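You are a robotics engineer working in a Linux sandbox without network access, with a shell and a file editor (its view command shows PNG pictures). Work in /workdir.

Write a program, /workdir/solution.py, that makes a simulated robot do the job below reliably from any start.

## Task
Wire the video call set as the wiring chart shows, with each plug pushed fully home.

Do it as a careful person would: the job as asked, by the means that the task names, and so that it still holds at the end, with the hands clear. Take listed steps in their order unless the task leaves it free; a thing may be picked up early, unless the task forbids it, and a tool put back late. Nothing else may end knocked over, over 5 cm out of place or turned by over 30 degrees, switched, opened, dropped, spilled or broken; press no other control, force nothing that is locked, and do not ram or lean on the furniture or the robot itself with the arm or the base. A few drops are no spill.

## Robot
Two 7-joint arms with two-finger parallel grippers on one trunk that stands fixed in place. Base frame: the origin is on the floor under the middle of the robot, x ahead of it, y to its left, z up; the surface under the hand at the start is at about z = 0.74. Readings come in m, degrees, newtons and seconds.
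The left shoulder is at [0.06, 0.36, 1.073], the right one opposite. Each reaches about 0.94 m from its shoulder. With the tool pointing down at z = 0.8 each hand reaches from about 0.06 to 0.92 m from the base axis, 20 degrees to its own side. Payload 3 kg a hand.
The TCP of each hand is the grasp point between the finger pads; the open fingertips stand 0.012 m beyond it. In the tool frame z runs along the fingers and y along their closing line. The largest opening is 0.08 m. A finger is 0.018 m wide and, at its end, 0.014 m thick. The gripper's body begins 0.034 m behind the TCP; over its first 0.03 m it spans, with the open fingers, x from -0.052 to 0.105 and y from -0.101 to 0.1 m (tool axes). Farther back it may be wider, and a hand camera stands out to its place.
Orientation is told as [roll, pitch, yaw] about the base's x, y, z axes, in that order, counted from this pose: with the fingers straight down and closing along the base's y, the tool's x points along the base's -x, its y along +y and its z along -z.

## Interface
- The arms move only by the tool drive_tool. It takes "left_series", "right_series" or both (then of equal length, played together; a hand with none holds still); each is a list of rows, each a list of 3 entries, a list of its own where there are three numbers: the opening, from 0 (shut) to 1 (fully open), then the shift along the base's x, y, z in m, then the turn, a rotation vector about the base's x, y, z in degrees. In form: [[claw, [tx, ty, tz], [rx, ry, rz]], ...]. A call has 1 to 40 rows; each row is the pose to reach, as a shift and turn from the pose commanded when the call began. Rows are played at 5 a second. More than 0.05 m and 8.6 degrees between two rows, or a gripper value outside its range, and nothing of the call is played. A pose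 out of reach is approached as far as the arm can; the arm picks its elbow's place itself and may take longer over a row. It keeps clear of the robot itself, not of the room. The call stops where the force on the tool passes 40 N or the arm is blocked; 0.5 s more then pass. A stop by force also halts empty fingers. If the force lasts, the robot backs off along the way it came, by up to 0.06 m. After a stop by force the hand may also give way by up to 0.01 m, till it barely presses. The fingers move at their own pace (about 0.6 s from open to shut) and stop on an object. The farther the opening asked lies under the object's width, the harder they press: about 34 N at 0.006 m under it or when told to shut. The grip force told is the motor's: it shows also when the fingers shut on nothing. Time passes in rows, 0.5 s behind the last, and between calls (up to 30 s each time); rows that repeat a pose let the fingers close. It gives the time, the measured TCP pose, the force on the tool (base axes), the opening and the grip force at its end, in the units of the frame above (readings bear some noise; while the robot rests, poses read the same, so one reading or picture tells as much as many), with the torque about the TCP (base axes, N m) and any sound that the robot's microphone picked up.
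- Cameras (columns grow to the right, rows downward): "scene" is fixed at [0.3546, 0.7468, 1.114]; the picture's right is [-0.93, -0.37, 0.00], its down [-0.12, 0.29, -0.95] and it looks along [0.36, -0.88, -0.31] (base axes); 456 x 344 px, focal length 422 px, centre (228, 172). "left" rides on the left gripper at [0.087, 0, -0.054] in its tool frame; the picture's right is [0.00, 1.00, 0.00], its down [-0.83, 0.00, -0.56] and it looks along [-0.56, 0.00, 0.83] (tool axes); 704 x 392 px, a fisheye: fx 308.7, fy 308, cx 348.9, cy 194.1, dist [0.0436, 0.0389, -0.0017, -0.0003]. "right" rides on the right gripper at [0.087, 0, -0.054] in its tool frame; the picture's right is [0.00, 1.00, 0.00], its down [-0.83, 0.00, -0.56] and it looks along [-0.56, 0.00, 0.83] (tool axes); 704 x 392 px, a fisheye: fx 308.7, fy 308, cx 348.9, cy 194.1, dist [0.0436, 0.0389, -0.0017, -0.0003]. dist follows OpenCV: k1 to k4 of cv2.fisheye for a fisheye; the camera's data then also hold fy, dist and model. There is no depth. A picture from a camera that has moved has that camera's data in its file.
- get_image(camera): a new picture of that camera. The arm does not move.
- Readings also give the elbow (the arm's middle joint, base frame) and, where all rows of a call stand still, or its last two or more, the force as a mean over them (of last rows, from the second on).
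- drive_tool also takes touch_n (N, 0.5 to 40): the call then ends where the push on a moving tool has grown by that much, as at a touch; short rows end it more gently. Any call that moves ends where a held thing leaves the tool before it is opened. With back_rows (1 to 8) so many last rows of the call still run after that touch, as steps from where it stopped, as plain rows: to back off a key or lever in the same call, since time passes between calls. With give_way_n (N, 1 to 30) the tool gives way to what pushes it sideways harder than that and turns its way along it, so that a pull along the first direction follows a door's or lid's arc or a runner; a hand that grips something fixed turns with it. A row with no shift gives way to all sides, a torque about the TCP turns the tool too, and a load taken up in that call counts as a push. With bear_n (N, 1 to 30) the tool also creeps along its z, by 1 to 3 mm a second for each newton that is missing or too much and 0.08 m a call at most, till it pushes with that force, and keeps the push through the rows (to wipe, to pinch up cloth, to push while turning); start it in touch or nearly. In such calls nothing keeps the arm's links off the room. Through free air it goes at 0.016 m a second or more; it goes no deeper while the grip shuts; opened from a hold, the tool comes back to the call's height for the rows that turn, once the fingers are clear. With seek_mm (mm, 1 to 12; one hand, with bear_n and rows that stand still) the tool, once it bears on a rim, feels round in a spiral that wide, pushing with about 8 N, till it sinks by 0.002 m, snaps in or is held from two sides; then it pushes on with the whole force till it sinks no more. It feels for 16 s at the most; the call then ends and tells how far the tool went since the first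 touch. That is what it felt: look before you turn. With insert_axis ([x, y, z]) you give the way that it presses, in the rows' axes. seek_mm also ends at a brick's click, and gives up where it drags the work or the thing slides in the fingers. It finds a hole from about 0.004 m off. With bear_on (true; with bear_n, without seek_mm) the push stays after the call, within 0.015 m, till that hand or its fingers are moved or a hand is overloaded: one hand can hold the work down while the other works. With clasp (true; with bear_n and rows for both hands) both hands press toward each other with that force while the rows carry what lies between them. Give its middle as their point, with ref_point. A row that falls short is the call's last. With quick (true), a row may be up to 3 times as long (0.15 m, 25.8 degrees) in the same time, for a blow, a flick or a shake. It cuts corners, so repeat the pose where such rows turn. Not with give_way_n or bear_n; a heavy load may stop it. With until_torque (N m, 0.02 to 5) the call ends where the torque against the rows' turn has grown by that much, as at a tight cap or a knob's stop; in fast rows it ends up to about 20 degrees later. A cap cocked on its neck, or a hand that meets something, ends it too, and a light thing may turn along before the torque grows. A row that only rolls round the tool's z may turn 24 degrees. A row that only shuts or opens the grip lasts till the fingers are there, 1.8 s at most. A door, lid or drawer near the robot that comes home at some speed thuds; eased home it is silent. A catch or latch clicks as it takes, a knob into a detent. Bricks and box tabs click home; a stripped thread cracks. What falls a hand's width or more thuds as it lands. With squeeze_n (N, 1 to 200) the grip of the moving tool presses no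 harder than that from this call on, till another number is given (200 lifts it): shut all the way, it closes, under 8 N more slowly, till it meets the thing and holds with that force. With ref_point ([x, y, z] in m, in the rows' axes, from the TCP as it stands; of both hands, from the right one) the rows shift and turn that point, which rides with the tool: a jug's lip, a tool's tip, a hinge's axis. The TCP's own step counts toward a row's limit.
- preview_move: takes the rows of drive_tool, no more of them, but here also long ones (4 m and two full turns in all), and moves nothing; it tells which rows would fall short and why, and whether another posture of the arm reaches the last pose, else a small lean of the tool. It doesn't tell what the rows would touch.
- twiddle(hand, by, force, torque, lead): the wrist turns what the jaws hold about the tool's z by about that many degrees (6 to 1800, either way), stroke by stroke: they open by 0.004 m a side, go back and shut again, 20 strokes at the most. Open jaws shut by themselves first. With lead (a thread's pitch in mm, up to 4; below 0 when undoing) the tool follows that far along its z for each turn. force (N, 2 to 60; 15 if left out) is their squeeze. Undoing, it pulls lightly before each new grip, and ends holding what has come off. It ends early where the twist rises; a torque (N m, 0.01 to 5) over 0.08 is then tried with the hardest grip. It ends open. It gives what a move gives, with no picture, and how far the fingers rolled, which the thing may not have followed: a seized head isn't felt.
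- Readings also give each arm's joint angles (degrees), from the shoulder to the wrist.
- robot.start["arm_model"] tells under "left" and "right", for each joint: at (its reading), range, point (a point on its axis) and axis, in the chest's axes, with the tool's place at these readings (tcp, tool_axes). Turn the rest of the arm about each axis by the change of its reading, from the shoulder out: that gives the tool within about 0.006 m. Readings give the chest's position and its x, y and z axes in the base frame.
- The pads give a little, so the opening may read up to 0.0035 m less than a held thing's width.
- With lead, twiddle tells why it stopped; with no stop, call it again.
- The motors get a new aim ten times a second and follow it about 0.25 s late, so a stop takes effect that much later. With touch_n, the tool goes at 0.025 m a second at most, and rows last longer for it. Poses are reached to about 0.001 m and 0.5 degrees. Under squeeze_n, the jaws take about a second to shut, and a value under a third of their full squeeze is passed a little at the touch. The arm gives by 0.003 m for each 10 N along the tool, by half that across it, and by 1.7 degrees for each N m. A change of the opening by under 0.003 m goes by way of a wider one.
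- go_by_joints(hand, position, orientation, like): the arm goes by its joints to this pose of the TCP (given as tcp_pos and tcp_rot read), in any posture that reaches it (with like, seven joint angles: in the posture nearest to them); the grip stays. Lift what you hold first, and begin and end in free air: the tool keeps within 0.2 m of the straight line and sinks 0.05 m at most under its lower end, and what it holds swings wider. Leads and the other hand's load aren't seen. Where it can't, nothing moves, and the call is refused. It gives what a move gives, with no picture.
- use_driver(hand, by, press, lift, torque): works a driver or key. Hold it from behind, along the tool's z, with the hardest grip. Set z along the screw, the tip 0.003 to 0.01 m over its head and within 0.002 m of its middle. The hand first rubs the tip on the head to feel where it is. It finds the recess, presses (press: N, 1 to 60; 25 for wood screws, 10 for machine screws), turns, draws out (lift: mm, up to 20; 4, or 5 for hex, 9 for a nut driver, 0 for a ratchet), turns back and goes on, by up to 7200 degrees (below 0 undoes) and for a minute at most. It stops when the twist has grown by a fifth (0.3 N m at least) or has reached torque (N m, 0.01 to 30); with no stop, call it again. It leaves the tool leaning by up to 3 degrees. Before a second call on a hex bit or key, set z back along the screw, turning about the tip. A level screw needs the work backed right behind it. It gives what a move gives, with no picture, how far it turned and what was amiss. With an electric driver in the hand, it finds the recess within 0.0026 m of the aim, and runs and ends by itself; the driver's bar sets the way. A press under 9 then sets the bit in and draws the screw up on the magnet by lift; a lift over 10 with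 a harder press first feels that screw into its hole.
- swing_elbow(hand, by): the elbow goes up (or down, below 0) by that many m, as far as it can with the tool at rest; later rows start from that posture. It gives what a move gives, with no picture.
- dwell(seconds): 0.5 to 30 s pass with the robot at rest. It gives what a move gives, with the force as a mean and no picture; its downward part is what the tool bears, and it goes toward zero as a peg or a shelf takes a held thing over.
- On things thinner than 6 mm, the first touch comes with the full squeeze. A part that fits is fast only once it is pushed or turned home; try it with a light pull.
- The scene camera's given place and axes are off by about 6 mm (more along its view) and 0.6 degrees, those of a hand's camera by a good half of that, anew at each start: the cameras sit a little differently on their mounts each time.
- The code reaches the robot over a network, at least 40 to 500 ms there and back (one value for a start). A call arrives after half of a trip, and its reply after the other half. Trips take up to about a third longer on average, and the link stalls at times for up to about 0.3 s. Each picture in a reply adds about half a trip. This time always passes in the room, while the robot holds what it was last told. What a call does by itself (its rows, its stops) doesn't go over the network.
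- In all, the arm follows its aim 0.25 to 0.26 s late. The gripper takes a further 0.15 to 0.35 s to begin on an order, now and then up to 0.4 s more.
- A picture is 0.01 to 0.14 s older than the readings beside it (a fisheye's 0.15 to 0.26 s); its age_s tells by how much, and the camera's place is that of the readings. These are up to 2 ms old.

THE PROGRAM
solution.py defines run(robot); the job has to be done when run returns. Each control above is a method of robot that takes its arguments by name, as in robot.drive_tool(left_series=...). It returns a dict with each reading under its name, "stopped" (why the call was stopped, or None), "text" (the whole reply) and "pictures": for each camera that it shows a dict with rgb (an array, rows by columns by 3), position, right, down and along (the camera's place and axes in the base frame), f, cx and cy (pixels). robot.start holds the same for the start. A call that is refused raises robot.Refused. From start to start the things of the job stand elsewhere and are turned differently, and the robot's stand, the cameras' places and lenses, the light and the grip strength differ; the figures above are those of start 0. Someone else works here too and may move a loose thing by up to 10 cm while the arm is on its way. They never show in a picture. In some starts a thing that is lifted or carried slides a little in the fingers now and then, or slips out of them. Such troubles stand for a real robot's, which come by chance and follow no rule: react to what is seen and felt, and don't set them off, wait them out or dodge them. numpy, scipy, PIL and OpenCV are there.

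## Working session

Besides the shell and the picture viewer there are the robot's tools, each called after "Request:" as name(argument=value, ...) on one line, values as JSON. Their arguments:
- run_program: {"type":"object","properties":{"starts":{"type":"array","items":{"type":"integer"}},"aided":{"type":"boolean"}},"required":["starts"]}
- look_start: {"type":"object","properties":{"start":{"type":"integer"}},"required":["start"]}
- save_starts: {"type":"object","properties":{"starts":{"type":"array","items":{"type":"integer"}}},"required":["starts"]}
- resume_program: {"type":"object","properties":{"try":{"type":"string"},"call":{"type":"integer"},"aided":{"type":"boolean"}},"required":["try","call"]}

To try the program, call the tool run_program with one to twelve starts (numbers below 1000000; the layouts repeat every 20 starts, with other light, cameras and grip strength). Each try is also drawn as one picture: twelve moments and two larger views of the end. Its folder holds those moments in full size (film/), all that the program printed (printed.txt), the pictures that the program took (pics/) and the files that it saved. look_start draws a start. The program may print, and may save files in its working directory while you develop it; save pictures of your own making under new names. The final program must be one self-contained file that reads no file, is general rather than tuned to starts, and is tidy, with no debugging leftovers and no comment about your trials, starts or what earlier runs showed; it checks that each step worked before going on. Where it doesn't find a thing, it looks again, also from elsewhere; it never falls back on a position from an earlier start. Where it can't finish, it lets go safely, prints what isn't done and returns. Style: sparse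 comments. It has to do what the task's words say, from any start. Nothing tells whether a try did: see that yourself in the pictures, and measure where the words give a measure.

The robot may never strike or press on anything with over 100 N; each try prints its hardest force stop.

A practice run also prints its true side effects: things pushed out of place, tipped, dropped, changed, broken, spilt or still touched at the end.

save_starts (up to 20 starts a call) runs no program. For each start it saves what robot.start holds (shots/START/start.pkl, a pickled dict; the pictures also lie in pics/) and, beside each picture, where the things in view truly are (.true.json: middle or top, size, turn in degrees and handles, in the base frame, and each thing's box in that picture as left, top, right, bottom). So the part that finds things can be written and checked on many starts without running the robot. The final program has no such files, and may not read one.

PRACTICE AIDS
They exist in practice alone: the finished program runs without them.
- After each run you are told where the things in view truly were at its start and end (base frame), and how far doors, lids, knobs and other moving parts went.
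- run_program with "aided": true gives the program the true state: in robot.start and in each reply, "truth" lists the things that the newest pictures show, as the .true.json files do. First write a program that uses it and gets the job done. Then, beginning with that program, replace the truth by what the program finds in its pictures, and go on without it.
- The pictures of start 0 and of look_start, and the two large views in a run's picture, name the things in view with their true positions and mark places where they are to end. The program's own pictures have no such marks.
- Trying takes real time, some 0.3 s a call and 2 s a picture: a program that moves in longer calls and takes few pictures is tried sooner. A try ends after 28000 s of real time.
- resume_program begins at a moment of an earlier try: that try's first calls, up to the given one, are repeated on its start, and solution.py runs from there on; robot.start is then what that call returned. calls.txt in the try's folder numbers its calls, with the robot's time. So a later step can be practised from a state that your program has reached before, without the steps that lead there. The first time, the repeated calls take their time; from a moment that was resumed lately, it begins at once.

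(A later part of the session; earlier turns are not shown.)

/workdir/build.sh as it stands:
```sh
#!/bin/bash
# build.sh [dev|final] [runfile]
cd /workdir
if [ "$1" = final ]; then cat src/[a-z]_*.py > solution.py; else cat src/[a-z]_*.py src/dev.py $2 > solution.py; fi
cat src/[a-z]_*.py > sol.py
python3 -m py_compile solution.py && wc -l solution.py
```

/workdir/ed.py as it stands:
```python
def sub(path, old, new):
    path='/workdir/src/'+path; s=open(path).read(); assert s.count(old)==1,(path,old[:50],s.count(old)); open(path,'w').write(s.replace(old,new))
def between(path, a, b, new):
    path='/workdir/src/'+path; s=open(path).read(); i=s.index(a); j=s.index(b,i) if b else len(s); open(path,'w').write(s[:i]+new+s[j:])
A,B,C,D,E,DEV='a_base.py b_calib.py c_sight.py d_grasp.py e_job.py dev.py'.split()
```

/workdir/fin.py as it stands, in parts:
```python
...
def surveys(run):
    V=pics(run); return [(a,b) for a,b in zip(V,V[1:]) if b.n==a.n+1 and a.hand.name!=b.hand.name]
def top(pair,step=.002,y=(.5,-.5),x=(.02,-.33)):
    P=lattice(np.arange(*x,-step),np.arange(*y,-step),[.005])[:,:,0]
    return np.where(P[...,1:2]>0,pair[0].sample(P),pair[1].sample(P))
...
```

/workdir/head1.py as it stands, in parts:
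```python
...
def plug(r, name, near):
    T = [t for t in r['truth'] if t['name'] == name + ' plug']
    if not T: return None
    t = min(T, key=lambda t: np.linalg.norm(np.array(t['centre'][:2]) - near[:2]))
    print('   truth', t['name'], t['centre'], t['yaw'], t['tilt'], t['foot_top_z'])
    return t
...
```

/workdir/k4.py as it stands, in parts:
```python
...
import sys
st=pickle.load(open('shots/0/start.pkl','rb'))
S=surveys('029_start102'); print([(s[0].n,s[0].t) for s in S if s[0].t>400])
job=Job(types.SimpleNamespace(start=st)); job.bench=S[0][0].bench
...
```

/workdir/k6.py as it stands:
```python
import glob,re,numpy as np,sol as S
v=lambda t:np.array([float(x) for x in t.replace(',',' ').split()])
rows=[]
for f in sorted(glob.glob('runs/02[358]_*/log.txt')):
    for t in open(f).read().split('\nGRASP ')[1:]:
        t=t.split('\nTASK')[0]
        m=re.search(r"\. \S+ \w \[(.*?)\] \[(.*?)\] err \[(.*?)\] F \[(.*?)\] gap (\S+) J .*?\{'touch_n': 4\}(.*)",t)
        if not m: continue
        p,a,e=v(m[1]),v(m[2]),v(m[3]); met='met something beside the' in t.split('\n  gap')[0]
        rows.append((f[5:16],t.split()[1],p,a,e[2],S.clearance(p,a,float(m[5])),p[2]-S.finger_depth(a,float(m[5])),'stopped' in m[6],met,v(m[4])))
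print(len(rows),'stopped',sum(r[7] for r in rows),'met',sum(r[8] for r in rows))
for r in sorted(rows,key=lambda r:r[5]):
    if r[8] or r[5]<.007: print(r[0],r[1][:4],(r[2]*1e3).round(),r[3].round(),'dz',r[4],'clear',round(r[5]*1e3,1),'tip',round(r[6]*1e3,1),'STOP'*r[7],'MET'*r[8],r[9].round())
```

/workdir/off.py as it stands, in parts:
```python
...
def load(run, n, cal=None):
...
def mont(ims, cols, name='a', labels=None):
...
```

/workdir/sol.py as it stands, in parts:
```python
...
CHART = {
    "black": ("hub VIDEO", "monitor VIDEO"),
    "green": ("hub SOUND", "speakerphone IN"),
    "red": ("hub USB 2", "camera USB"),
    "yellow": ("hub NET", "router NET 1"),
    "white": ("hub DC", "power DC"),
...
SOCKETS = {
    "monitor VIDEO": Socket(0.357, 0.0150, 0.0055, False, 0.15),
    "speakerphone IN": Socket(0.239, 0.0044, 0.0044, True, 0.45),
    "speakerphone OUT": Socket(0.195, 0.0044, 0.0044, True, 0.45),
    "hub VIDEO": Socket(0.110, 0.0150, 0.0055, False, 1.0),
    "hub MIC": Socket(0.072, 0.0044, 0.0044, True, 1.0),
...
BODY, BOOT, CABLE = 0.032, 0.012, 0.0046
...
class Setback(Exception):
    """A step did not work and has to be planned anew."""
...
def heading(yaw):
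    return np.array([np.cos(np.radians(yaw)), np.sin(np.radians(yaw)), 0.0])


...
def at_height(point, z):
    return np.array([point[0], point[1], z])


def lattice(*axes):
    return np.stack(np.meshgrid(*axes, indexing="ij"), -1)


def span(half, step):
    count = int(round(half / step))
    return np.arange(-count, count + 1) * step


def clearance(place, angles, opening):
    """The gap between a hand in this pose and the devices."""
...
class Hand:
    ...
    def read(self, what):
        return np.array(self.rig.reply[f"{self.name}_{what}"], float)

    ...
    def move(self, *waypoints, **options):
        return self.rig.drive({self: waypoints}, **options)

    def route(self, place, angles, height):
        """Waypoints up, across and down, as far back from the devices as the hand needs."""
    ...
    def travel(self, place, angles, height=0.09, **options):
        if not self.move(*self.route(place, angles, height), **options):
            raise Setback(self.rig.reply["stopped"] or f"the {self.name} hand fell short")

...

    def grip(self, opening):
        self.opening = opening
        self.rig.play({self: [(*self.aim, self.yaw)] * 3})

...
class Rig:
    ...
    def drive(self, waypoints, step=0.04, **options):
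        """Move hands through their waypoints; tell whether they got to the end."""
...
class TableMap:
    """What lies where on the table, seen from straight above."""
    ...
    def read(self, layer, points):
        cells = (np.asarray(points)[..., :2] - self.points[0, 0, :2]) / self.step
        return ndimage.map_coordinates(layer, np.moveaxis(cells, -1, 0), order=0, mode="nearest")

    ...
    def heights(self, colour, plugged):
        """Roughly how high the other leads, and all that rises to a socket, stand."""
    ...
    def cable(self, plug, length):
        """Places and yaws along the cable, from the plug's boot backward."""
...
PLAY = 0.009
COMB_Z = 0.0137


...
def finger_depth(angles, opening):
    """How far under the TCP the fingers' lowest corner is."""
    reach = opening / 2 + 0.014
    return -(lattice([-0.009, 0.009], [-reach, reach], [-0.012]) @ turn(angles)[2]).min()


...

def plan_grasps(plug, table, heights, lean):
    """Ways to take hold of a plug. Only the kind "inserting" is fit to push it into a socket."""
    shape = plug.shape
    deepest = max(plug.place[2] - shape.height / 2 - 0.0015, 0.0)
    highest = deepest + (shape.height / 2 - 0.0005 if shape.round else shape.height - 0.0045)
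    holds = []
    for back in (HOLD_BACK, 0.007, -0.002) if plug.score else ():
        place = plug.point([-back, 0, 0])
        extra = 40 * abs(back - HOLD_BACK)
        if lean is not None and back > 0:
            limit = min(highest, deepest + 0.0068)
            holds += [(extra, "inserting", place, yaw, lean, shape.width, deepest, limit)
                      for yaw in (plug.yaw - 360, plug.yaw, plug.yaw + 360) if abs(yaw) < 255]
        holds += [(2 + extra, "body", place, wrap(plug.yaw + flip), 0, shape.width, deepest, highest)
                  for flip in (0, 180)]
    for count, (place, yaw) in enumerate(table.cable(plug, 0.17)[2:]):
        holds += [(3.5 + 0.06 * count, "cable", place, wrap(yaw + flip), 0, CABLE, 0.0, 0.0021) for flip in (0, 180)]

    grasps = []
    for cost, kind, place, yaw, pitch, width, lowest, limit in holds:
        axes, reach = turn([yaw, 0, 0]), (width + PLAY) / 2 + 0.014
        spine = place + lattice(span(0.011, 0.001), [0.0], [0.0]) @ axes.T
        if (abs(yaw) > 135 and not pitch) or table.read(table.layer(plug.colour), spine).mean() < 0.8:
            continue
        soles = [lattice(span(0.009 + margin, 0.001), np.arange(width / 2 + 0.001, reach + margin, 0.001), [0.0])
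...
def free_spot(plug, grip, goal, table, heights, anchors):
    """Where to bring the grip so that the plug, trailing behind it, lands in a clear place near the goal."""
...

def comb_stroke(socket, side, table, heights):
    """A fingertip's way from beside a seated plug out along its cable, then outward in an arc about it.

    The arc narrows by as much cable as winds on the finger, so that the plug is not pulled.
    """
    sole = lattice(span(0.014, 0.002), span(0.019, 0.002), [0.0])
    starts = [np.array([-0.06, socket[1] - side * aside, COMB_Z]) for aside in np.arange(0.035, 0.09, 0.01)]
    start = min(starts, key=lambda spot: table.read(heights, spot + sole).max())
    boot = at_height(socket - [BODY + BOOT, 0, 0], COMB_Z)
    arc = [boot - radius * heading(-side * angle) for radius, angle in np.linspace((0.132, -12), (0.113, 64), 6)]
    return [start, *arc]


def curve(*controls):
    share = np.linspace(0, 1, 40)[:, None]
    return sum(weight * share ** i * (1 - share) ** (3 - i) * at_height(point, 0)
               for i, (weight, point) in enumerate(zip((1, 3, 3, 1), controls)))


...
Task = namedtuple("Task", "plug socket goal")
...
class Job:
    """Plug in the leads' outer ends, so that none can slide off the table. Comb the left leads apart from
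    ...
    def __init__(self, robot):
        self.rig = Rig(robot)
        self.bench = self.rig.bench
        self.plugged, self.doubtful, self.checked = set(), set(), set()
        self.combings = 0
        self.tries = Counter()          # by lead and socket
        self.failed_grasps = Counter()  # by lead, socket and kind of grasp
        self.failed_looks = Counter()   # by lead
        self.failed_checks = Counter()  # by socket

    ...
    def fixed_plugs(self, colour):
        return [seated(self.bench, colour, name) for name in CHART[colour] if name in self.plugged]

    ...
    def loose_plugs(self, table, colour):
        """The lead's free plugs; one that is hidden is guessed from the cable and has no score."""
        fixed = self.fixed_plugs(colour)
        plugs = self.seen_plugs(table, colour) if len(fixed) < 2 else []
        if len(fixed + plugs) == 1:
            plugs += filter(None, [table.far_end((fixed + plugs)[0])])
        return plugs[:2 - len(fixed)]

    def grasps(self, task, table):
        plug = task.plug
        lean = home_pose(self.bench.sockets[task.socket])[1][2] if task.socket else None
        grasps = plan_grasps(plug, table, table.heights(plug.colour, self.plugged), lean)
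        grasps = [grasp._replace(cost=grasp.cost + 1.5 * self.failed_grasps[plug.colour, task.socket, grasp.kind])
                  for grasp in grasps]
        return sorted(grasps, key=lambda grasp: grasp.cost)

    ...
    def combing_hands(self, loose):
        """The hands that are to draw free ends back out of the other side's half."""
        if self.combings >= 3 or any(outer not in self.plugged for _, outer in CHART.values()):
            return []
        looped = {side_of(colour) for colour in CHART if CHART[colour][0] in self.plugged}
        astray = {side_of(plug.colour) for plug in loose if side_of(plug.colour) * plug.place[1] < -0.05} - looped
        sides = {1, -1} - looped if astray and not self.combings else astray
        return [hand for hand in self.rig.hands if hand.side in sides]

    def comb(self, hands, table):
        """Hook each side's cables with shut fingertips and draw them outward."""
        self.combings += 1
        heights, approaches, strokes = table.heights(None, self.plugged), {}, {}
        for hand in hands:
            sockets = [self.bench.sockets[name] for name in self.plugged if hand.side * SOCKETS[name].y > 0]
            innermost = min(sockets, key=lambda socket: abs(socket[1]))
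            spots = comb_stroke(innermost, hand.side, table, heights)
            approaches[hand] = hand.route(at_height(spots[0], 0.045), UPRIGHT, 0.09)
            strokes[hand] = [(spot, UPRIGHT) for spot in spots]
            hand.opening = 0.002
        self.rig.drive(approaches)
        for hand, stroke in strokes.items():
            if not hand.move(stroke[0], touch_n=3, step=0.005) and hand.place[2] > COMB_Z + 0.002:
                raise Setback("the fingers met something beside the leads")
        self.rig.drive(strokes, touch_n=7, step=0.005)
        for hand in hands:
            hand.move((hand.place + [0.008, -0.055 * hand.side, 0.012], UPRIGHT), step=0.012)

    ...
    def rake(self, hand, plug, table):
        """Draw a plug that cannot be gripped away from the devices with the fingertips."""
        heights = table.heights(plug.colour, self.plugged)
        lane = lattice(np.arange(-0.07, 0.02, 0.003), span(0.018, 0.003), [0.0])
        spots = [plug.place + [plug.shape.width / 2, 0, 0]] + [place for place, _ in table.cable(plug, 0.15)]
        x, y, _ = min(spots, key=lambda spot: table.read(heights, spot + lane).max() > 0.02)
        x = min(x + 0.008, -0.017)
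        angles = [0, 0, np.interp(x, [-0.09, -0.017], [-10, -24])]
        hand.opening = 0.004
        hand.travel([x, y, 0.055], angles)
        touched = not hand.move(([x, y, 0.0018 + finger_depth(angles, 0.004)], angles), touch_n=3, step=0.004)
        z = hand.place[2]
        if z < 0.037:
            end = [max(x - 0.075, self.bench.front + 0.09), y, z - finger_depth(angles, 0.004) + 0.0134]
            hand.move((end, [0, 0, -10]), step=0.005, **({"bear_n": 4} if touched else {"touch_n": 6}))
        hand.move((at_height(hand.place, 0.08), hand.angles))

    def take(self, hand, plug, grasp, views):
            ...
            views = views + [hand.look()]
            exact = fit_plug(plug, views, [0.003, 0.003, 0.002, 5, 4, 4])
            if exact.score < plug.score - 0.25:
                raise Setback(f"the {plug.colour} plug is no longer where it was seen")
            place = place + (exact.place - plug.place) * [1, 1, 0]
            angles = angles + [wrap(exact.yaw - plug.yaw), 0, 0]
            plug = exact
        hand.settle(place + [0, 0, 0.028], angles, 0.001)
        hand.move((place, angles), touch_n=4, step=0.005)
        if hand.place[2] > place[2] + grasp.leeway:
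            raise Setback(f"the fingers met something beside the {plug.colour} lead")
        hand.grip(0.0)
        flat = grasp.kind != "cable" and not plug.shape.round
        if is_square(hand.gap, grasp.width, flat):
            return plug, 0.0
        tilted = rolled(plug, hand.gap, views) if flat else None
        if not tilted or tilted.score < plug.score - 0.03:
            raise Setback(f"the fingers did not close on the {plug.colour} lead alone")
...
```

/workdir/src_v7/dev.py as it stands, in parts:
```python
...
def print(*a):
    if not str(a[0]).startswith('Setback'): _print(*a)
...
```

```bash
cd /workdir && python3 k6.py | grep MET | cut -c1-140; python3 - <<'E'
import cv2,glob,numpy as np
from off import *
ims=[]
for n in (6,7):
    v=load('028_start80',n); ims.append(cv2.resize(v.rgb.astype(np.uint8),None,fx=1.0,fy=1.0))
mont(ims,2)
E
```

```text
023_start49 inse [-107.  278.   22.] [ 92.   0. -12.] dz 4.2 clear 6.2 tip 8.5 STOP MET [-1.  0.  0.]
028_start80 body [-84. 270.  22.] [-86.   2.  -0.] dz 4.5 clear 6.5 tip 8.9 STOP MET [1. 0. 0.]
028_start80 body [-85. 269.  22.] [-85.   2.  -0.] dz 4.3 clear 6.5 tip 8.7 STOP MET [-0.  0.  0.]
023_start43 cabl [-108.  -29.   16.] [95.  0.  0.] dz 3.3 clear 6.9 tip 4.1 STOP MET [ 1. -0.  1.]
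023_start43 cabl [-108.  -30.   16.] [94. -0.  0.] dz 3.4 clear 7.1 tip 4.2 STOP MET [ 0. -1.  1.]
025_start69 inse [-108.  276.   26.] [ 91.  -0. -12.] dz 7.9 clear 7.1 tip 12.3 STOP MET [-0.  0.  0.]
023_start40 body [-83. 270.  25.] [-85.   2.  -0.] dz 7.7 clear 9.5 tip 12.2 STOP MET [-1.  0. -0.]
023_start40 body [-86. 270.  25.] [-85.   2.   0.] dz 7.7 clear 9.7 tip 12.1 STOP MET [-0. -0.  1.]
023_start40 body [-85. 268.  25.] [-86.   2.   0.] dz 8.0 clear 9.8 tip 12.4 STOP MET [0. 1. 1.]
028_start80 body [-85. 268.  26.] [-85.   2.  -0.] dz 8.1 clear 10.0 tip 12.5 STOP MET [0. 0. 1.]
025_start69 inse [-54. 136.  34.] [ 72.  -2. -12.] dz 11.1 clear 13.5 tip 19.8 STOP MET [0. 0. 0.]
025_start69 body [-52. 138.  37.] [-114.    4.    0.] dz 19.9 clear 13.9 tip 23.4 STOP MET [ 0. -1.  1.]
028_start80 cabl [-139.  209.   16.] [-62.  -0.   0.] dz 3.1 clear 36.4 tip 3.8 STOP MET [0. 0. 1.]
028_start80 cabl [-151. -167.   17.] [-43.   0.   0.] dz 3.9 clear 60.2 tip 4.6 STOP MET [0. 0. 2.]
023_start45 inse [-165.  -61.   20.] [-97.   0. -12.] dz 2.5 clear 60.2 tip 6.9 STOP MET [-0.  0.  1.]
025_start78 inse [-166.   20.   20.] [ 81.  -0. -12.] dz 2.5 clear 64.7 tip 6.8 STOP MET [ 1. -0.  2.]
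028_start98 cabl [-190.   18.   17.] [53.  0.  0.] dz 3.9 clear 91.9 tip 4.7 STOP MET [0. 0. 1.]
025_start64 cabl [-200. -150.   16.] [84. -0. -0.] dz 3.3 clear 97.5 tip 4.0 STOP MET [-0.  0.  2.]
025_start64 cabl [-202. -160.   16.] [88. -0.  0.] dz 3.5 clear 101.6 tip 4.3 STOP MET [ 1. -0.  2.]
028_start98 cabl [-210.   24.   17.] [-98.   0.   0.] dz 4.0 clear 106.8 tip 4.8 STOP MET [-0.  0.  2.]
028_start98 cabl [-213.   23.   17.] [-97.  -0.  -0.] dz 4.1 clear 109.6 tip 4.8 STOP MET [-1. -0.  2.]
023_start43 cabl [-214.  115.   16.] [-60.   0.   0.] dz 3.6 clear 112.7 tip 4.4 STOP MET [ 2. -0.  2.]
028_start89 inse [-177.   32.   21.] [ 22.  -0. -12.] dz 3.1 clear 122.5 tip 7.4 STOP MET [-1. -1.  4.]
025_start74 inse [-236.   48.   22.] [ 96.   0. -12.] dz 3.6 clear 131.9 tip 8.0 STOP MET [-1.  1. -0.]
025_start74 inse [-238.   49.   21.] [ 95.  -0. -12.] dz 2.9 clear 135.0 tip 7.2 STOP MET [ 1. -0. -0.]
028_start80 inse [-245.   44.   22.] [ 97.   0. -12.] dz 4.2 clear 140.4 tip 8.6 STOP MET [ 1.  0. -0.]
028_start80 inse [-245.   45.   22.] [ 95.   0. -12.] dz 4.1 clear 141.3 tip 8.5 STOP MET [ 0. -2. -0.]
023_start44 inse [-252.  -87.   20.] [ 76.   0. -12.] dz 2.5 clear 150.7 tip 6.8 STOP MET [ 0. -1. -0.]
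028_start99 body [-260.  -44.   20.] [-79.  -0.   0.] dz 3.6 clear 156.1 tip 7.9 STOP MET [ 0. -0.  1.]
028_start99 body [-280.  -14.   20.] [-85.   0.   0.] dz 3.6 clear 177.5 tip 8.0 STOP MET [ 0. -1.  2.]
```

View /workdir/v/a.png

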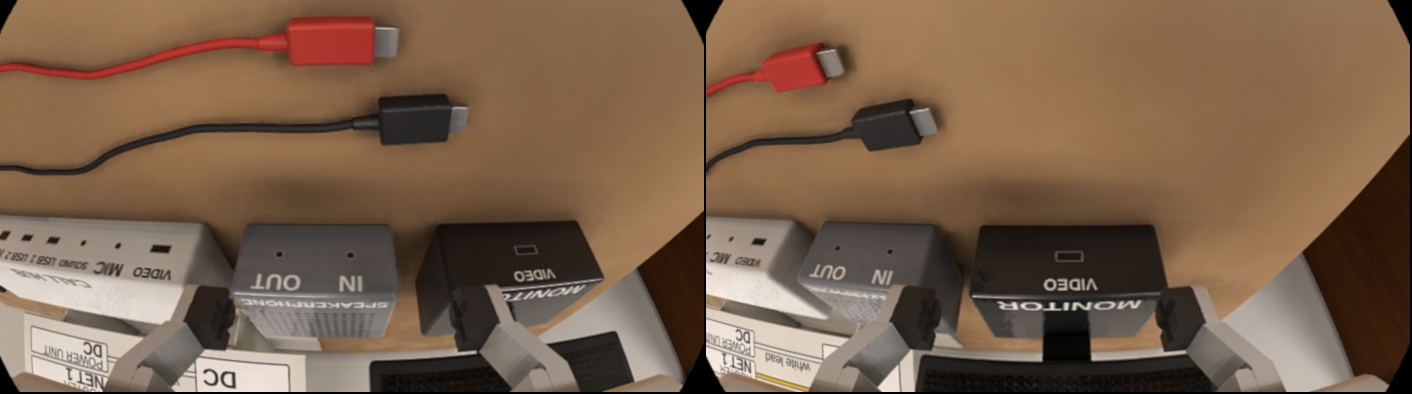

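```bash
cd /workdir && grep -n -B12 -A1 "met something beside the black" runs/028_start80/log.txt | cut -c1-230 | head -48
```

```text
165-  . 238.7 l [-0.0545  0.3275  0.1195] [0.1 0.  0.2] err [ 0.5 -0.5 -0.5] F [0.6, -0.5, 0.1] gap 0.0798 J [-6 39  9 95 -8 47  7]    
166-  . view 36 left
167-  . 240.6 l [-0.0548  0.2683  0.1199] [0.1 0.  0.2] err [ 0.2  0.3 -0.1] F [-0.1, -0.1, -0.2] gap 0.0798 J [-1 39 10 94 -8 48 12]    
168-  . view 37 left
169-  fit [37, 36] black [-0.0852  0.2675  0.0054] yaw 95 pitch 2.7 sc 0.91 moved [-0.5  0.2 -0.6] [-2.7 -3.4  2.7] 
170-  . reaches True
171-GRASP left body cost 3.61 [-0.0857  0.2695  0.0174] [-85.   2.   0.]
172-  . 248.2 l [-0.0858  0.2701  0.0679] [-85.5   2.   -0.1] err [-0.1  0.6  0.5] F [0.4, -0.3, -0.1] gap 0.0292 J [-15  42  24 102 -26  39 -62]    
173-  . view 38 left
174-  fit [37, 36, 38] black [-0.0848  0.2671  0.005 ] yaw 95 pitch 3.0 sc 0.89 moved [-0.4 -0.3 -0.5] [ 0.6 -0.1  0.2] 
175-  . 251.0 l [-0.0852  0.2683  0.0448] [-85.    1.9  -0.1] err [ 0.2 -0.8 -0.6] F [0.5, 0.9, 0.6] gap 0.0292 J [-14  45  23 101 -27  37 -61]    
176-  . 253.1 l [-0.0851  0.2683  0.0255] [-85.    1.9  -0.1] err [ 0.3 -0.8  8.1] F [0.5, 0.4, 0.7] gap 0.0292 J [-13  47  22 100 -28  36 -60] {'touch_n': 4} NOTOK stopped in row 6 (left hand): the force on the tool changed by as
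177:SETBACK the fingers met something beside the black lead
178-  . 254.7 l [-0.0855  0.2686  0.0855] [-85.    2.   -0.1] err [-0.4  0.3  0.5] F [1.4, -0.9, 0.5] gap 0.0292 J [-15  40  24 103 -25  40 -62]    
--
190-  . 271.1 l [-0.0553  0.3275  0.1194] [0.1 0.1 0.1] err [-0.3 -0.5 -0.6] F [-0.7, -0.1, -0.3] gap 0.0796 J [-6 38 10 95 -8 47  7]    
191-  . view 41 left
192-  . 273.2 l [-0.0547  0.2681  0.1196] [0.1 0.1 0.1] err [ 0.3  0.1 -0.4] F [0.5, 0.6, -1.0] gap 0.0796 J [-2 40 10 94 -9 48 12]    
193-  . view 42 left
194-  fit [42, 41] black [-0.0851  0.2679  0.0054] yaw 95 pitch 0.9 sc 0.91 moved [-0.1  0.1 -0.6] [-2.5 -2.7  0.9] 
195-  . reaches True
196-GRASP left body cost 5.09 [-0.0857  0.2698  0.0174] [-85.   2.   0.]
197-  . 280.3 l [-0.0854  0.2697  0.0674] [-84.7   1.8   0.2] err [ 0.3 -0.1  0. ] F [0.4, 0.5, 0.4] gap 0.0307 J [-15  43  24 102 -27  39 -61]    
198-  . view 43 left
199-  fit [42, 41, 43] black [-0.0848  0.2672  0.0047] yaw 95 pitch 1.4 sc 0.88 moved [-0.7 -0.2 -0.7] [-0.1  0.7  0.5] 
200-  . 283.0 l [-0.0855  0.2692  0.045 ] [-85.2   2.   -0.2] err [-0.1  0.  -0.4] F [-0.5, 0.3, 0.1] gap 0.0307 J [-15  45  23 102 -28  37 -61]    
201-  . 285.2 l [-0.0853  0.2694  0.0217] [-85.2   2.   -0.2] err [0.1 0.2 4.3] F [-0.4, 0.4, 0.3] gap 0.0307 J [-14  48  22 100 -29  35 -60] {'touch_n': 4} NOTOK stopped in row 7 (left hand): the force on the tool changed by as m
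202:SETBACK the fingers met something beside the black lead
203-  . 287.1 l [-0.0855  0.2694  0.0843] [-85.2   2.1  -0.2] err [-0.2  0.  -0.7] F [0.5, -0.3, 0.4] gap 0.0307 J [-16  41  25 103 -26  40 -62]    
--
215-  . 304.2 l [-0.0551  0.3286  0.1195] [-0.2 -0.1  0.3] err [-0.1  0.6 -0.5] F [0.5, 0.7, -1.3] gap 0.0796 J [-7 39 10 95 -9 47  7]    
216-  . view 46 left
217-  . 306.3 l [-0.0565  0.2679  0.1188] [-0.2 -0.1  0.2] err [-1.5 -0.1 -1.2] F [-1.1, -0.1, -0.3] gap 0.0796 J [ -4  40  12  94 -10  48  13]    
218-  . view 47 left
219-  fit [47, 46] black [-0.0849  0.2675  0.0044] yaw 95 pitch 3.0 sc 0.91 moved [-0.5 -0.1 -1.6] [-2.5 -2.9  3. ] 
220-  . reaches True
221-GRASP left body cost 6.60 [-0.0855  0.2694  0.0174] [-85.   2.   0.]
222-  . 313.6 l [-0.0856  0.2685  0.068 ] [-85.    1.9  -0.1] err [-0.1 -0.9  0.6] F [1.2, 0.1, -0.7] gap 0.0301 J [-16  43  25 102 -27  39 -61]    
223-  . view 48 left
224-  fit [47, 46, 48] black [-0.0846  0.267   0.0043] yaw 94 pitch 3.0 sc 0.90 moved [-0.5 -0.2 -0.2] [-0.6 -0.5  0. ] 
225-  . 316.1 l [-0.0855  0.2694  0.0458] [-85.5   1.9  -0.1] err [-0.3  0.5  0.4] F [-0.9, -0.5, 0.3] gap 0.0301 J [-15  45  24 101 -28  37 -61]    
226-  . 318.3 l [-0.0835  0.27    0.0219] [-85.5   1.9  -0.1] err [1.7 1.1 4.5] F [0.7, 0.3, 0.3] gap 0.0299 J [-14  48  22 100 -29  36 -60] {'touch_n': 4} NOTOK stopped in row 7 (left hand): the force on the tool changed by as mu
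227:SETBACK the fingers met something beside the black lead
228-  . 320.2 l [-0.0842  0.2699  0.0849] [-85.5   1.9  -0.1] err [-0.7 -0.1 -0.1] F [0.5, -0.2, -0.2] gap 0.0301 J [-16  41  25 102 -26  40 -62]    
--
259-  . assign left
260-  . 363.4 r [-0.2001 -0.4511  0.2807] [ 0.3 -0.1  0.1] err [-0.1 -1.1  0.7] F [0.8, -0.3, 0.1] gap 0.0798 J [-13   3   4 123   0  54  -9]    
261-  . 365.5 l [-0.1314  0.3106  0.1195] [ 0.1 -0.3  0. ] err [ 0.1  0.6 -0.5] F [0.0, 0.0, 0.2] gap 0.0799 J [ -9  28  13 115  -9  38  10]    
```

```bash
cd /workdir && grep -n -B8 "met something beside the" runs/025_start69/log.txt | grep -E "view|GRASP" | cut -c1-120 | head; python3 - <<'E'
import cv2,glob,numpy as np
from off import *
ims=[]
for n in (37,38):
    v=load('028_start80',n); ims.append(v.rgb.astype(np.uint8))
mont(ims,2)
E
```

```text
192-GRASP left inserting cost 1.51 [-0.1068  0.2767  0.018 ] [ 91.   0. -12.]
194-  . view 39 left
550-GRASP left inserting cost 2.09 [-0.0541  0.1347  0.0232] [ 80.  -2. -12.]
552-  . view 89 left
576-GRASP left body cost 3.99 [-0.0498  0.1382  0.0174] [-108.    4.    0.]
578-  . view 94 left
```

View /workdir/v/a.png

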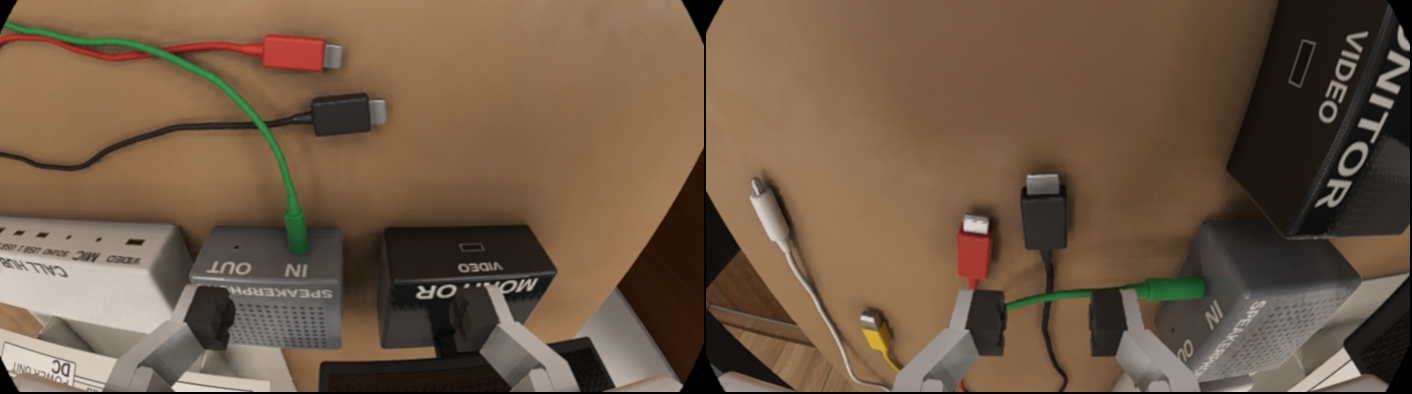

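```bash
cd /workdir && cat ev.py; python3 ev.py 028 | cut -c1-220 | head -60; head -c 1500 runs/029_start101/calls.txt; grep -h -i "force" runs/029_start101/calls.txt | head
```

```text
import sys,re,glob
for f in sorted(glob.glob(f'runs/{sys.argv[1]}_*/log.txt')):
  L=open(f).read().split('\n'); ctx=''
  for i,l in enumerate(L):
    if l.startswith(('TASK','COMB','RAKE','GRASP','INSPECTED','PLUGGED','END','NOTE')): ctx=l[:28]
    if l.startswith('EVENT') and not L[i-2].startswith('EVENT'):
        m=re.search(r'\. \S+ (\w) \[(.*?)\] \[(.*?)\] err \[(.*?)\] F \[(.*?)\] gap (\S+)',L[i+1])
        print(f[9:16],l.split()[1],'pop' if 'pop' in l else 'thud' if 'thud' in l else 'force', '|',ctx,'|',m[1],[round(float(x)*1000) for x in m[2].split()],m[6])
start80 501.0 pop | GRASP right cable cost 5.37  | r [-251, 15, 44] 0.0037
start83 440.6 pop | COMB t=421.9 view 53 ['left' | l [-158, 286, 14] 0.0012
start85 858.6 pop | GRASP left body cost 2.93 [- | l [-151, -103, 49] 0.0163
start90 960.4 force | GRASP left inserting cost 0. | l [-190, -36, 13] 0.0307
start95 133.1 force | RAKE left | l [-90, 81, 24] 0.0038
start98 900.6 force | GRASP left inserting cost 0. | l [-88, 148, 14] 0.0302
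start99 205.6 force | GRASP left inserting cost 0. | l [-232, 287, 15] 0.0212
start99 630.6 force | GRASP left cable cost 4.07 [ | l [-277, 28, 13] 0.0139
start99 789.1 force | GRASP left cable cost 3.79 [ | l [-244, -34, 13] 0.0138
1 2.3 s drive_tool
2 4.1 s drive_tool
3 4.4 s get_image
4 9.6 s drive_tool
5 9.9 s get_image
6 12.7 s drive_tool
7 12.9 s get_image
8 14.9 s drive_tool
9 15.1 s get_image
10 18.1 s drive_tool
11 18.3 s get_image
12 21.1 s drive_tool
13 21.3 s get_image
14 23.0 s drive_tool
15 23.3 s get_image
16 26.2 s drive_tool
17 28.0 s drive_tool
18 28.2 s get_image
19 31.0 s drive_tool
20 31.2 s get_image
21 34.0 s drive_tool
22 34.2 s get_image
23 36.2 s drive_tool
24 36.4 s get_image
25 39.3 s drive_tool
26 39.6 s get_image
27 42.3 s drive_tool
28 42.6 s get_image
29 44.3 s drive_tool
30 44.6 s get_image
31 48.4 s drive_tool
32 49.5 s swing_elbow
33 50.5 s swing_elbow
34 51.6 s swing_elbow
35 51.9 s get_image
36 52.3 s get_image
37 59.0 s drive_tool
38 61.6 s drive_tool
39 61.9 s get_image
40 63.4 s drive_tool
41 63.7 s get_image
42 66.1 s preview_move
43 70.1 s drive_tool
44 70.3 s get_image
45 72.9 s drive_tool
46 74.1 s drive_tool
47 76.4 s drive_tool
48 78.2 s drive_tool
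49 78.5 s preview_move
50 81.9 s drive_tool
51 84.1 s drive_tool
52 85.9 s drive_tool
53 87.7 s drive_tool
54 89.9 s drive_tool
55 95.1 s drive_tool
56 96.1 s swing_elbow
57 97.2 s swing_elbow
58 98.3 s swing_elbow
59 99.4 s swing_elbow
60 100.5 s swing_elbow
61 101.5 s swing_elbow
62 101.8 s get_image
63 102.2 s get_image
64 109.0 s drive_tool
65 111.5 s drive_tool
66 111.8 s get_image
67 113.3 s drive_tool
68 113.6 s get_image
69 118.4 s drive_tool
70 121.0 s drive_tool
71 124.7 s drive_tool
72 126.1 s drive_tool
```

```bash
cd /workdir && for r in 028_start90 028_start95 028_start98 028_start99; do echo == $r; grep -B3 -A2 -E "^EVENT [0-9.]+ None" runs/$r/log.txt | sed -E 's/ J \[[^]]*\]//' | cut -c1-250; done; python3 ev.py 025 | grep force; python3 ev.py 023 | grep force
```

```text
== 028_start90
  fit [91, 90, 92] black [-0.189  -0.0391  0.006 ] yaw -79 pitch 0.1 sc 0.90 moved [ 0.   0.1 -0.8] [ 0.2 -0.2 -0.1] 
  . 956.7 l [-0.1877 -0.0348  0.0434] [-79.1  -0.1 -12.2] err [1.8 1.4 1. ] F [-0.3, 0.0, -0.1] gap 0.0307    
  . 958.1 l [-0.189  -0.0352  0.0425] [-79.1  -0.1 -12.1] err [0.5 1.  0.1] F [0.5, 0.6, 0.2] gap 0.0307    
EVENT 960.4 None stopped in row 7 (left hand): the force on the tool passed its limit at 40 N (the readings are from after the 
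  . 960.4 l [-0.1897 -0.0363  0.0134] [-79.1   0.2 -11.7] err [-0.2 -0.1 -1. ] F [-1.6, 2.9, 4.1] gap 0.0307 {'touch_n': 4} NOTOK stopped in row 7 (left hand): the force on the tool passed its limit at 40 N (the readings are from after the  
  . 962.4 l [-0.1897 -0.0363  0.0134] [-79.1   0.2 -11.8] err [0. 0. 0.] F [-0.7, -0.2, -0.1] gap 0.02    
== 028_start95
RAKE left
  . 126.2 l [-0.0166  0.0812  0.0548] [ -0.   -0.2 -24.1] err [ 0.4  0.2 -0.2] F [-0.8, -0.3, 0.3] gap 0.0038    
  . 128.8 l [-0.0165  0.081   0.0264] [  0.   -0.1 -24.1] err [0.5 0.  9.9] F [0.0, -0.1, 0.4] gap 0.0038 {'touch_n': 3} NOTOK stopped in row 9 (left hand): the force on the tool changed by as much as was asked; the commanded pose now li 
EVENT 133.1 None stopped in row 17 (left hand): the force on the tool passed its limit at 40 N (the readings are from after the
  . 133.1 l [-0.0905  0.0809  0.0238] [ -0.3   0.6 -10.3] err [ 1.5 -0.1 -1.4] F [0.2, -1.6, -0.1] gap 0.0038 {'bear_n': 4} NOTOK stopped in row 17 (left hand): the force on the tool passed its limit at 40 N (the readings are from after the 
  . 134.4 l [-0.0897  0.0816  0.0801] [ -0.2   0.5 -10.4] err [0.8 0.7 0.1] F [0.3, 0.1, 0.7] gap 0.0038    
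== 028_start98
  . 896.5 l [-0.0857  0.1472  0.0428] [-16.6  -0.1 -11.9] err [2.  0.6 0.3] F [0.3, -0.3, -0.3] gap 0.03    
  . 897.5 l [-0.0861  0.1476  0.0429] [-16.6  -0.1 -11.9] err [1.6 1.  0.4] F [-0.5, 0.0, -0.3] gap 0.03    
  . 898.6 l [-0.0867  0.147   0.0427] [-16.6  -0.1 -11.9] err [1.  0.4 0.2] F [-0.5, 0.4, 1.0] gap 0.03    
EVENT 900.6 None stopped in row 7 (left hand): the force on the tool passed its limit at 40 N (the readings are from after the 
  . 900.6 l [-0.0884  0.1479  0.0143] [-16.6   0.  -11.7] err [-0.7  1.3 -0.2] F [0.0, 0.9, 1.1] gap 0.0302 {'touch_n': 4} NOTOK stopped in row 7 (left hand): the force on the tool passed its limit at 40 N (the readings are from after the  
  . 902.1 l [-0.0885  0.1478  0.0143] [-16.6  -0.  -11.8] err [-0.1 -0.1  0. ] F [0.0, 0.2, -0.8] gap 0.0202    
== 028_start99
  . view 29 left
  fit [28, 27, 29] green [-0.2321  0.2907  0.0071] yaw 95 pitch 1.0 sc 0.87 moved [-0.   0.5  0.9] [ 0.9 -0.2 -1.9] 
  . 203.3 l [-0.2315  0.2872  0.0424] [ 94.4   0.2 -12.1] err [ 0.4 -0.5 -0. ] F [0.3, 0.0, -0.1] gap 0.0213    
EVENT 205.6 None stopped in row 7 (left hand): the force on the tool passed its limit at 40 N (the readings are from after the 
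  . 205.6 l [-0.2319  0.2866  0.0147] [ 94.6  -0.1 -12.2] err [ 0.  -1.1  0.3] F [-0.6, 0.6, 1.3] gap 0.0212 {'touch_n': 4} NOTOK stopped in row 7 (left hand): the force on the tool passed its limit at 40 N (the readings are from after the  
  . 207.3 l [-0.2319  0.2866  0.0147] [ 94.6  -0.1 -12.2] err [0. 0. 0.] F [1.0, -0.2, 0.9] gap 0.011    
--
GRASP left cable cost 4.07 [-0.2779  0.028   0.0128] [-83.   0.   0.]
  . 626.8 l [-0.2784  0.0271  0.062 ] [-82.9  -0.1  -0.1] err [-0.5 -0.9 -0.8] F [-0.1, 0.6, 1.3] gap 0.0139    
  . 628.1 l [-0.2777  0.0287  0.0404] [-82.9   0.   -0.1] err [ 0.2  0.7 -0.4] F [0.4, -0.4, 0.1] gap 0.0139    
EVENT 630.6 None stopped in row 7 (left hand): the force on the tool passed its limit at 40 N (the readings are from after the 
  . 630.6 l [-0.2768  0.0276  0.0129] [-82.9   0.   -0.1] err [ 1.1 -0.4  0.1] F [1.6, -0.3, -0.7] gap 0.0139 {'touch_n': 4} NOTOK stopped in row 7 (left hand): the force on the tool passed its limit at 40 N (the readings are from after the  
  . 632.3 l [-0.277   0.0277  0.0129] [-82.9   0.   -0.1] err [-0.2  0.1  0. ] F [0.5, -0.2, -0.2] gap 0.0033    
--
  . 784.1 l [-0.2467 -0.0351  0.0625] [-111.5    0.     0.2] err [-1.1 -0.3 -0.3] F [0.5, -0.2, 0.6] gap 0.0139    
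  . 785.4 l [-0.2469 -0.0341  0.0407] [-112.    -0.2   -0.3] err [-1.2  0.7 -0.1] F [0.5, 0.4, 1.2] gap 0.0139    
  . 786.7 l [-0.2455 -0.0356  0.0406] [-111.5    0.     0. ] err [ 0.1 -0.8 -0.2] F [-0.3, -0.3, 0.3] gap 0.0139    
EVENT 789.1 None stopped in row 7 (left hand): the force on the tool passed its limit at 40 N (the readings are from after the 
  . 789.1 l [-0.2443 -0.0339  0.0132] [-111.5    0.     0. ] err [1.4 0.9 0.4] F [0.8, 0.3, 0.3] gap 0.0138 {'touch_n': 4} NOTOK stopped in row 7 (left hand): the force on the tool passed its limit at 40 N (the readings are from after the  
  . 791.0 l [-0.2444 -0.034   0.0132] [-111.5    0.     0. ] err [-0.1 -0.1  0. ] F [0.0, -0.2, 1.0] gap 0.0038    
start68 80.0 force | GRASP left body cost 3.10 [- | l [-47, 329, 17] 0.0295
start69 436.9 force | COMB t=415.1 view 58 ['left' | l [-127, 323, 13] 0.0018
start72 738.4 force | GRASP left inserting cost 1. | l [-160, 46, 14] 0.0211
start40 191.4 force | GRASP left inserting cost 0. | l [-179, 273, 14] 0.0215
start49 545.9 force | GRASP right cable cost 5.52  | r [-126, -279, 13] 0.0137
start49 747.7 force | RAKE right | r [-52, -226, 19] 0.0049
start50 531.1 force | GRASP right cable cost 3.62  | r [-285, -291, 13] 0.0133
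start53 347.1 force | RAKE right | r [-43, -197, 27] 0.0034
```

```bash
cd /workdir && python3 - <<'E'
from ed import *
sub(A,'''    def grip(self, opening):''','''    def land(self, place, angles, touch_n):
        """Go down to a pose just over the table, slowing at the end; tell whether nothing was touched."""
        steps = [(np.add(place, [0, 0, rise]), angles) for rise in (0.007, 0.004, 0.0025, 0.0015, 0.0007, 0.0)]
        return self.move(*steps, touch_n=touch_n, step=0.005)

    def grip(self, opening):''')
sub(D,'COMB_Z = 0.0137\n','SKIM = 0.0017\n')
between(D,'def comb_stroke','def curve','''def skimming(spot, pitch):
    """The pose with the shut fingertips just over the table."""
    angles = (0.0, 0.0, pitch)
    return at_height(spot, SKIM + finger_depth(angles, 0.0)), angles


def comb_stroke(socket, side, table, heights, blocked):
    """A fingertip's way from a free spot beside a seated plug out along its cable, then outward in an arc about it.

    The arc narrows by as much cable as winds on the finger, so that the plug is not pulled.
    """
    sole = lattice(span(0.014, 0.002), span(0.019, 0.002), [0.0])
    usual = np.array([-0.06, socket[1] - side * 0.035, 0.0])

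    def hindrance(spot):
        under = table.read(heights, spot + sole)
        away = np.linalg.norm((spot - usual) * [2.5 if spot[0] < usual[0] else 1, 1, 0])
        refusals = sum(np.linalg.norm((spot - place)[:2]) < 0.015 for place in blocked)
        return 100 * under.mean() + 0.2 * under.any() + away + 0.3 * refusals

    spots = usual + lattice(np.arange(-0.04, 0.031, 0.01), -side * np.arange(0, 0.051, 0.01), [0.0])
    start = min(spots.reshape(-1, 3), key=hindrance)
    boot = socket - [BODY + BOOT, 0, 0]
    arc = [boot - radius * heading(-side * angle) for radius, angle in np.linspace((0.132, -12), (0.113, 64), 6)]
    return [skimming(start, -12 if start[0] > -0.055 else 0)] + [skimming(spot, 0) for spot in arc]


''')
sub(D,'''def plan_grasps(plug, table, heights, lean):
    """Ways to take hold of a plug. Only the kind "inserting" is fit to push it into a socket."""''','''def plan_grasps(plug, table, heights, lean, anchors):
    """Ways to take hold of a plug or its cable, which is traced from the plug and from the given seated ends.

    Only the kind "inserting" is fit to push the plug into a socket.
    """''')
sub(D,'''    for count, (place, yaw) in enumerate(table.cable(plug, 0.17)[2:]):
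''','''    stretch = list(enumerate(table.cable(plug, 0.17)[2:]))
    for anchor in anchors:
        stretch += zip(range(52, 0, -1), table.cable(anchor, 0.42)[40:])
    for count, (place, yaw) in stretch:
''')
sub(E,'''        self.combings = 0
''','''        self.combings = 0
        self.blocked = []               # spots where the combing fingers could not get down
''')
sub(E,'''        grasps = plan_grasps(plug, table, table.heights(plug.colour, self.plugged), lean)
''','''        anchors = self.fixed_plugs(plug.colour) if self.tries[plug.colour, task.socket] > 2 else []
        grasps = plan_grasps(plug, table, table.heights(plug.colour, self.plugged), lean, anchors)
''')
sub(E,'''        if self.combings >= 3 or any(outer not in self.plugged for _, outer in CHART.values()):
            return []''','''        anchored = all(outer in self.plugged for _, outer in CHART.values())
        if not anchored or self.combings >= 3 or len(self.blocked) >= 8:
            return []''')
between(E,'''        self.combings += 1
        heights, approaches''','''        self.rig.drive(strokes, touch_n=7''','''        heights, approaches, strokes = table.heights(None, self.plugged), {}, {}
        for hand in hands:
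            sockets = [self.bench.sockets[name] for name in self.plugged if hand.side * SOCKETS[name].y > 0]
            innermost = min(sockets, key=lambda socket: abs(socket[1]))
            strokes[hand] = comb_stroke(innermost, hand.side, table, heights, self.blocked)
            place, angles = strokes[hand][0]
            approaches[hand] = hand.route(at_height(place, 0.045), angles, 0.09)
            hand.opening = 0.002
        self.rig.drive(approaches)
        for hand, ((place, angles), *_) in strokes.items():
            if not hand.land(place, angles, 3) and hand.place[2] > place[2] + 0.002:
                self.blocked.append(place)
                raise Setback("the fingers met something beside the leads")
        self.combings += 1
''')
sub(E,'''        angles = [0, 0, np.interp(x, [-0.09, -0.017], [-10, -24])]
        hand.opening = 0.004
        hand.travel([x, y, 0.055], angles)
        touched = not hand.move(([x, y, 0.0018 + finger_depth(angles, 0.004)], angles), touch_n=3, step=0.004)
        z = hand.place[2]
        if z < 0.037:
            end = [max(x - 0.075, self.bench.front + 0.09), y, z - finger_depth(angles, 0.004) + 0.0134]
            hand.move((end, [0, 0, -10]), step=0.005, **({"bear_n": 4} if touched else {"touch_n": 6}))
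''','''        start, angles = skimming([x, y], np.interp(x, [-0.09, -0.017], [-10, -24]))
        end, lean = skimming([max(x - 0.075, self.bench.front + 0.09), y], -10)
        hand.opening = 0.004
        hand.travel(at_height(start, 0.055), angles)
        options = {"touch_n": 6} if hand.land(start, angles, 3) else {"bear_n": 4}
        if hand.place[2] < 0.037:
            hand.move((end + [0, 0, max(hand.place[2] - start[2], 0)], lean), step=0.005, **options)
''')
sub(E,'''        hand.move((place, angles), touch_n=4, step=0.005)
        if hand.place[2] > place[2] + grasp.leeway:''','''        hand.land(place, angles, 4)
        if hand.place[2] > place[2] + grasp.leeway:''')
E
grep -n "COMB_Z" src/*.py; ./build.sh dev && python3 mock.py 8; grep -c CRASH /tmp/mock/log.txt; grep -E "COMB|combed" /tmp/mock/log.txt | head -5
cat > k7.py <<'E'
from fin import *
st=pickle.load(open('shots/0/start.pkl','rb'))
outer={o for _,o in CHART.values()}; ims=[]
S=surveys('029_start102'); s=min(S,key=lambda s:abs(s[0].t-339)); T=TableMap(list(s)); H=T.heights(None,outer)
for side,n in ((1,'speakerphone IN'),(-1,'camera USB')):
    B=[]
    for k in range(3):
        p,a=comb_stroke(s[0].bench.sockets[n],side,T,H,B)[0]; B.append(p); print(side,p.round(3),a,round(clearance(p,a,.002),4),T.read(H,p+lattice(span(0.014, 0.002), span(0.019, 0.002), [0.0])).max())
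for side,n in ((1,'speakerphone IN'),(-1,'camera USB')):
  print([round(min(clearance(*skimming([x,SOCKETS[n].y-side*d],-12 if x>-.055 else 0),.002) for d in (.035,.06,.085))*1e3,1) for x in (-.03,-.04,-.05,-.06,-.07)])
job=Job(types.SimpleNamespace(start=st)); job.bench=S[0][0].bench; job.tries['black','hub VIDEO']=3
for t,extra in ((673,['hub NET','hub SOUND']),(719,['hub NET','hub SOUND','hub USB 2']),(900,['hub NET','hub SOUND','hub USB 2']),(1200,['hub NET','hub SOUND','hub USB 2','hub DC'])):
    s=min(S,key=lambda s:abs(s[0].t-t)); T=TableMap(list(s)); job.plugged=outer|set(extra)
    im=np.ascontiguousarray(top(s,.001,(.42,-.22),(.02,-.30)).astype(np.uint8)); px=lambda p:(int((.42-p[1])*1000),int((.02-p[0])*1000))
    for q,_ in T.cable(job.fixed_plugs('black')[0],.42): cv2.circle(im,px(q),1,(255,0,255),-1)
    for p in job.loose_plugs(T,'black'):
        G=job.grasps(Task(p,'hub VIDEO',None),T)
        print(s[0].t,p.place,round(p.yaw),round(p.score,2),[(g.kind,round(g.cost,1),g.place[:2].round(3)) for g in G[:2]])
        cv2.circle(im,px(p.place),6,(0,255,255),1)
        for g in G[:1]:
            cv2.circle(im,px(g.place),8,(0,0,255),2)
            sp=free_spot(p,g.place,np.array([-.17,.11,0]),T,T.heights('black',job.plugged),[e.place for e in job.fixed_plugs('black')])
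            cv2.arrowedLine(im,px(g.place),px(sp),(0,0,255),1)
    ims.append(im)
mont(ims,2)
E
python3 k7.py
```

```text
1452 solution.py
All five leads are wired as the chart shows.
0
COMB t=28.0 view 12 ['left', 'right']
NOTE combed to [[-0.09, 0.29], [-0.09, -0.24]]
COMB t=41.0 view 14 ['left', 'right']
NOTE combed to [[-0.09, 0.29], [-0.09, -0.24]]
COMB t=54.0 view 16 ['left', 'right']
1 [-0.06   0.204  0.014] (0.0, 0.0, 0) 0.008 0.0
1 [-0.06   0.184  0.014] (0.0, 0.0, 0) 0.008 0.0
1 [-0.04   0.204  0.015] (0.0, 0.0, -12) 0.0152 0.0
-1 [-0.04  -0.148  0.015] (0.0, 0.0, -12) 0.0152 0.0
-1 [-0.04  -0.128  0.015] (0.0, 0.0, -12) 0.0152 0.0
-1 [-0.04  -0.108  0.015] (0.0, 0.0, -12) 0.0152 0.0
[np.float64(15.2), np.float64(15.2), np.float64(15.2), np.float64(8.0), np.float64(18.0)]
[np.float64(9.9), np.float64(15.2), np.float64(15.2), np.float64(8.0), np.float64(18.0)]
673.1 [-0.0275 -0.0825  0.006 ] 180 0.82 [('cable', np.float64(5.9), array([-0.103,  0.138])), ('cable', np.float64(5.9), array([-0.103,  0.138]))]
719.7 [-0.0275 -0.0825  0.006 ] 180 0.81 [('cable', np.float64(6.0), array([-0.104,  0.143])), ('cable', np.float64(6.0), array([-0.104,  0.143]))]
893.6 [-0.0275 -0.0825  0.006 ] 180 0.83 [('cable', np.float64(5.9), array([-0.103,  0.138])), ('cable', np.float64(5.9), array([-0.103,  0.138]))]
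1190.6 [-0.0275 -0.081   0.006 ] 180 0.81 [('cable', np.float64(5.9), array([-0.103,  0.138])), ('cable', np.float64(6.0), array([-0.105,  0.143]))]
```

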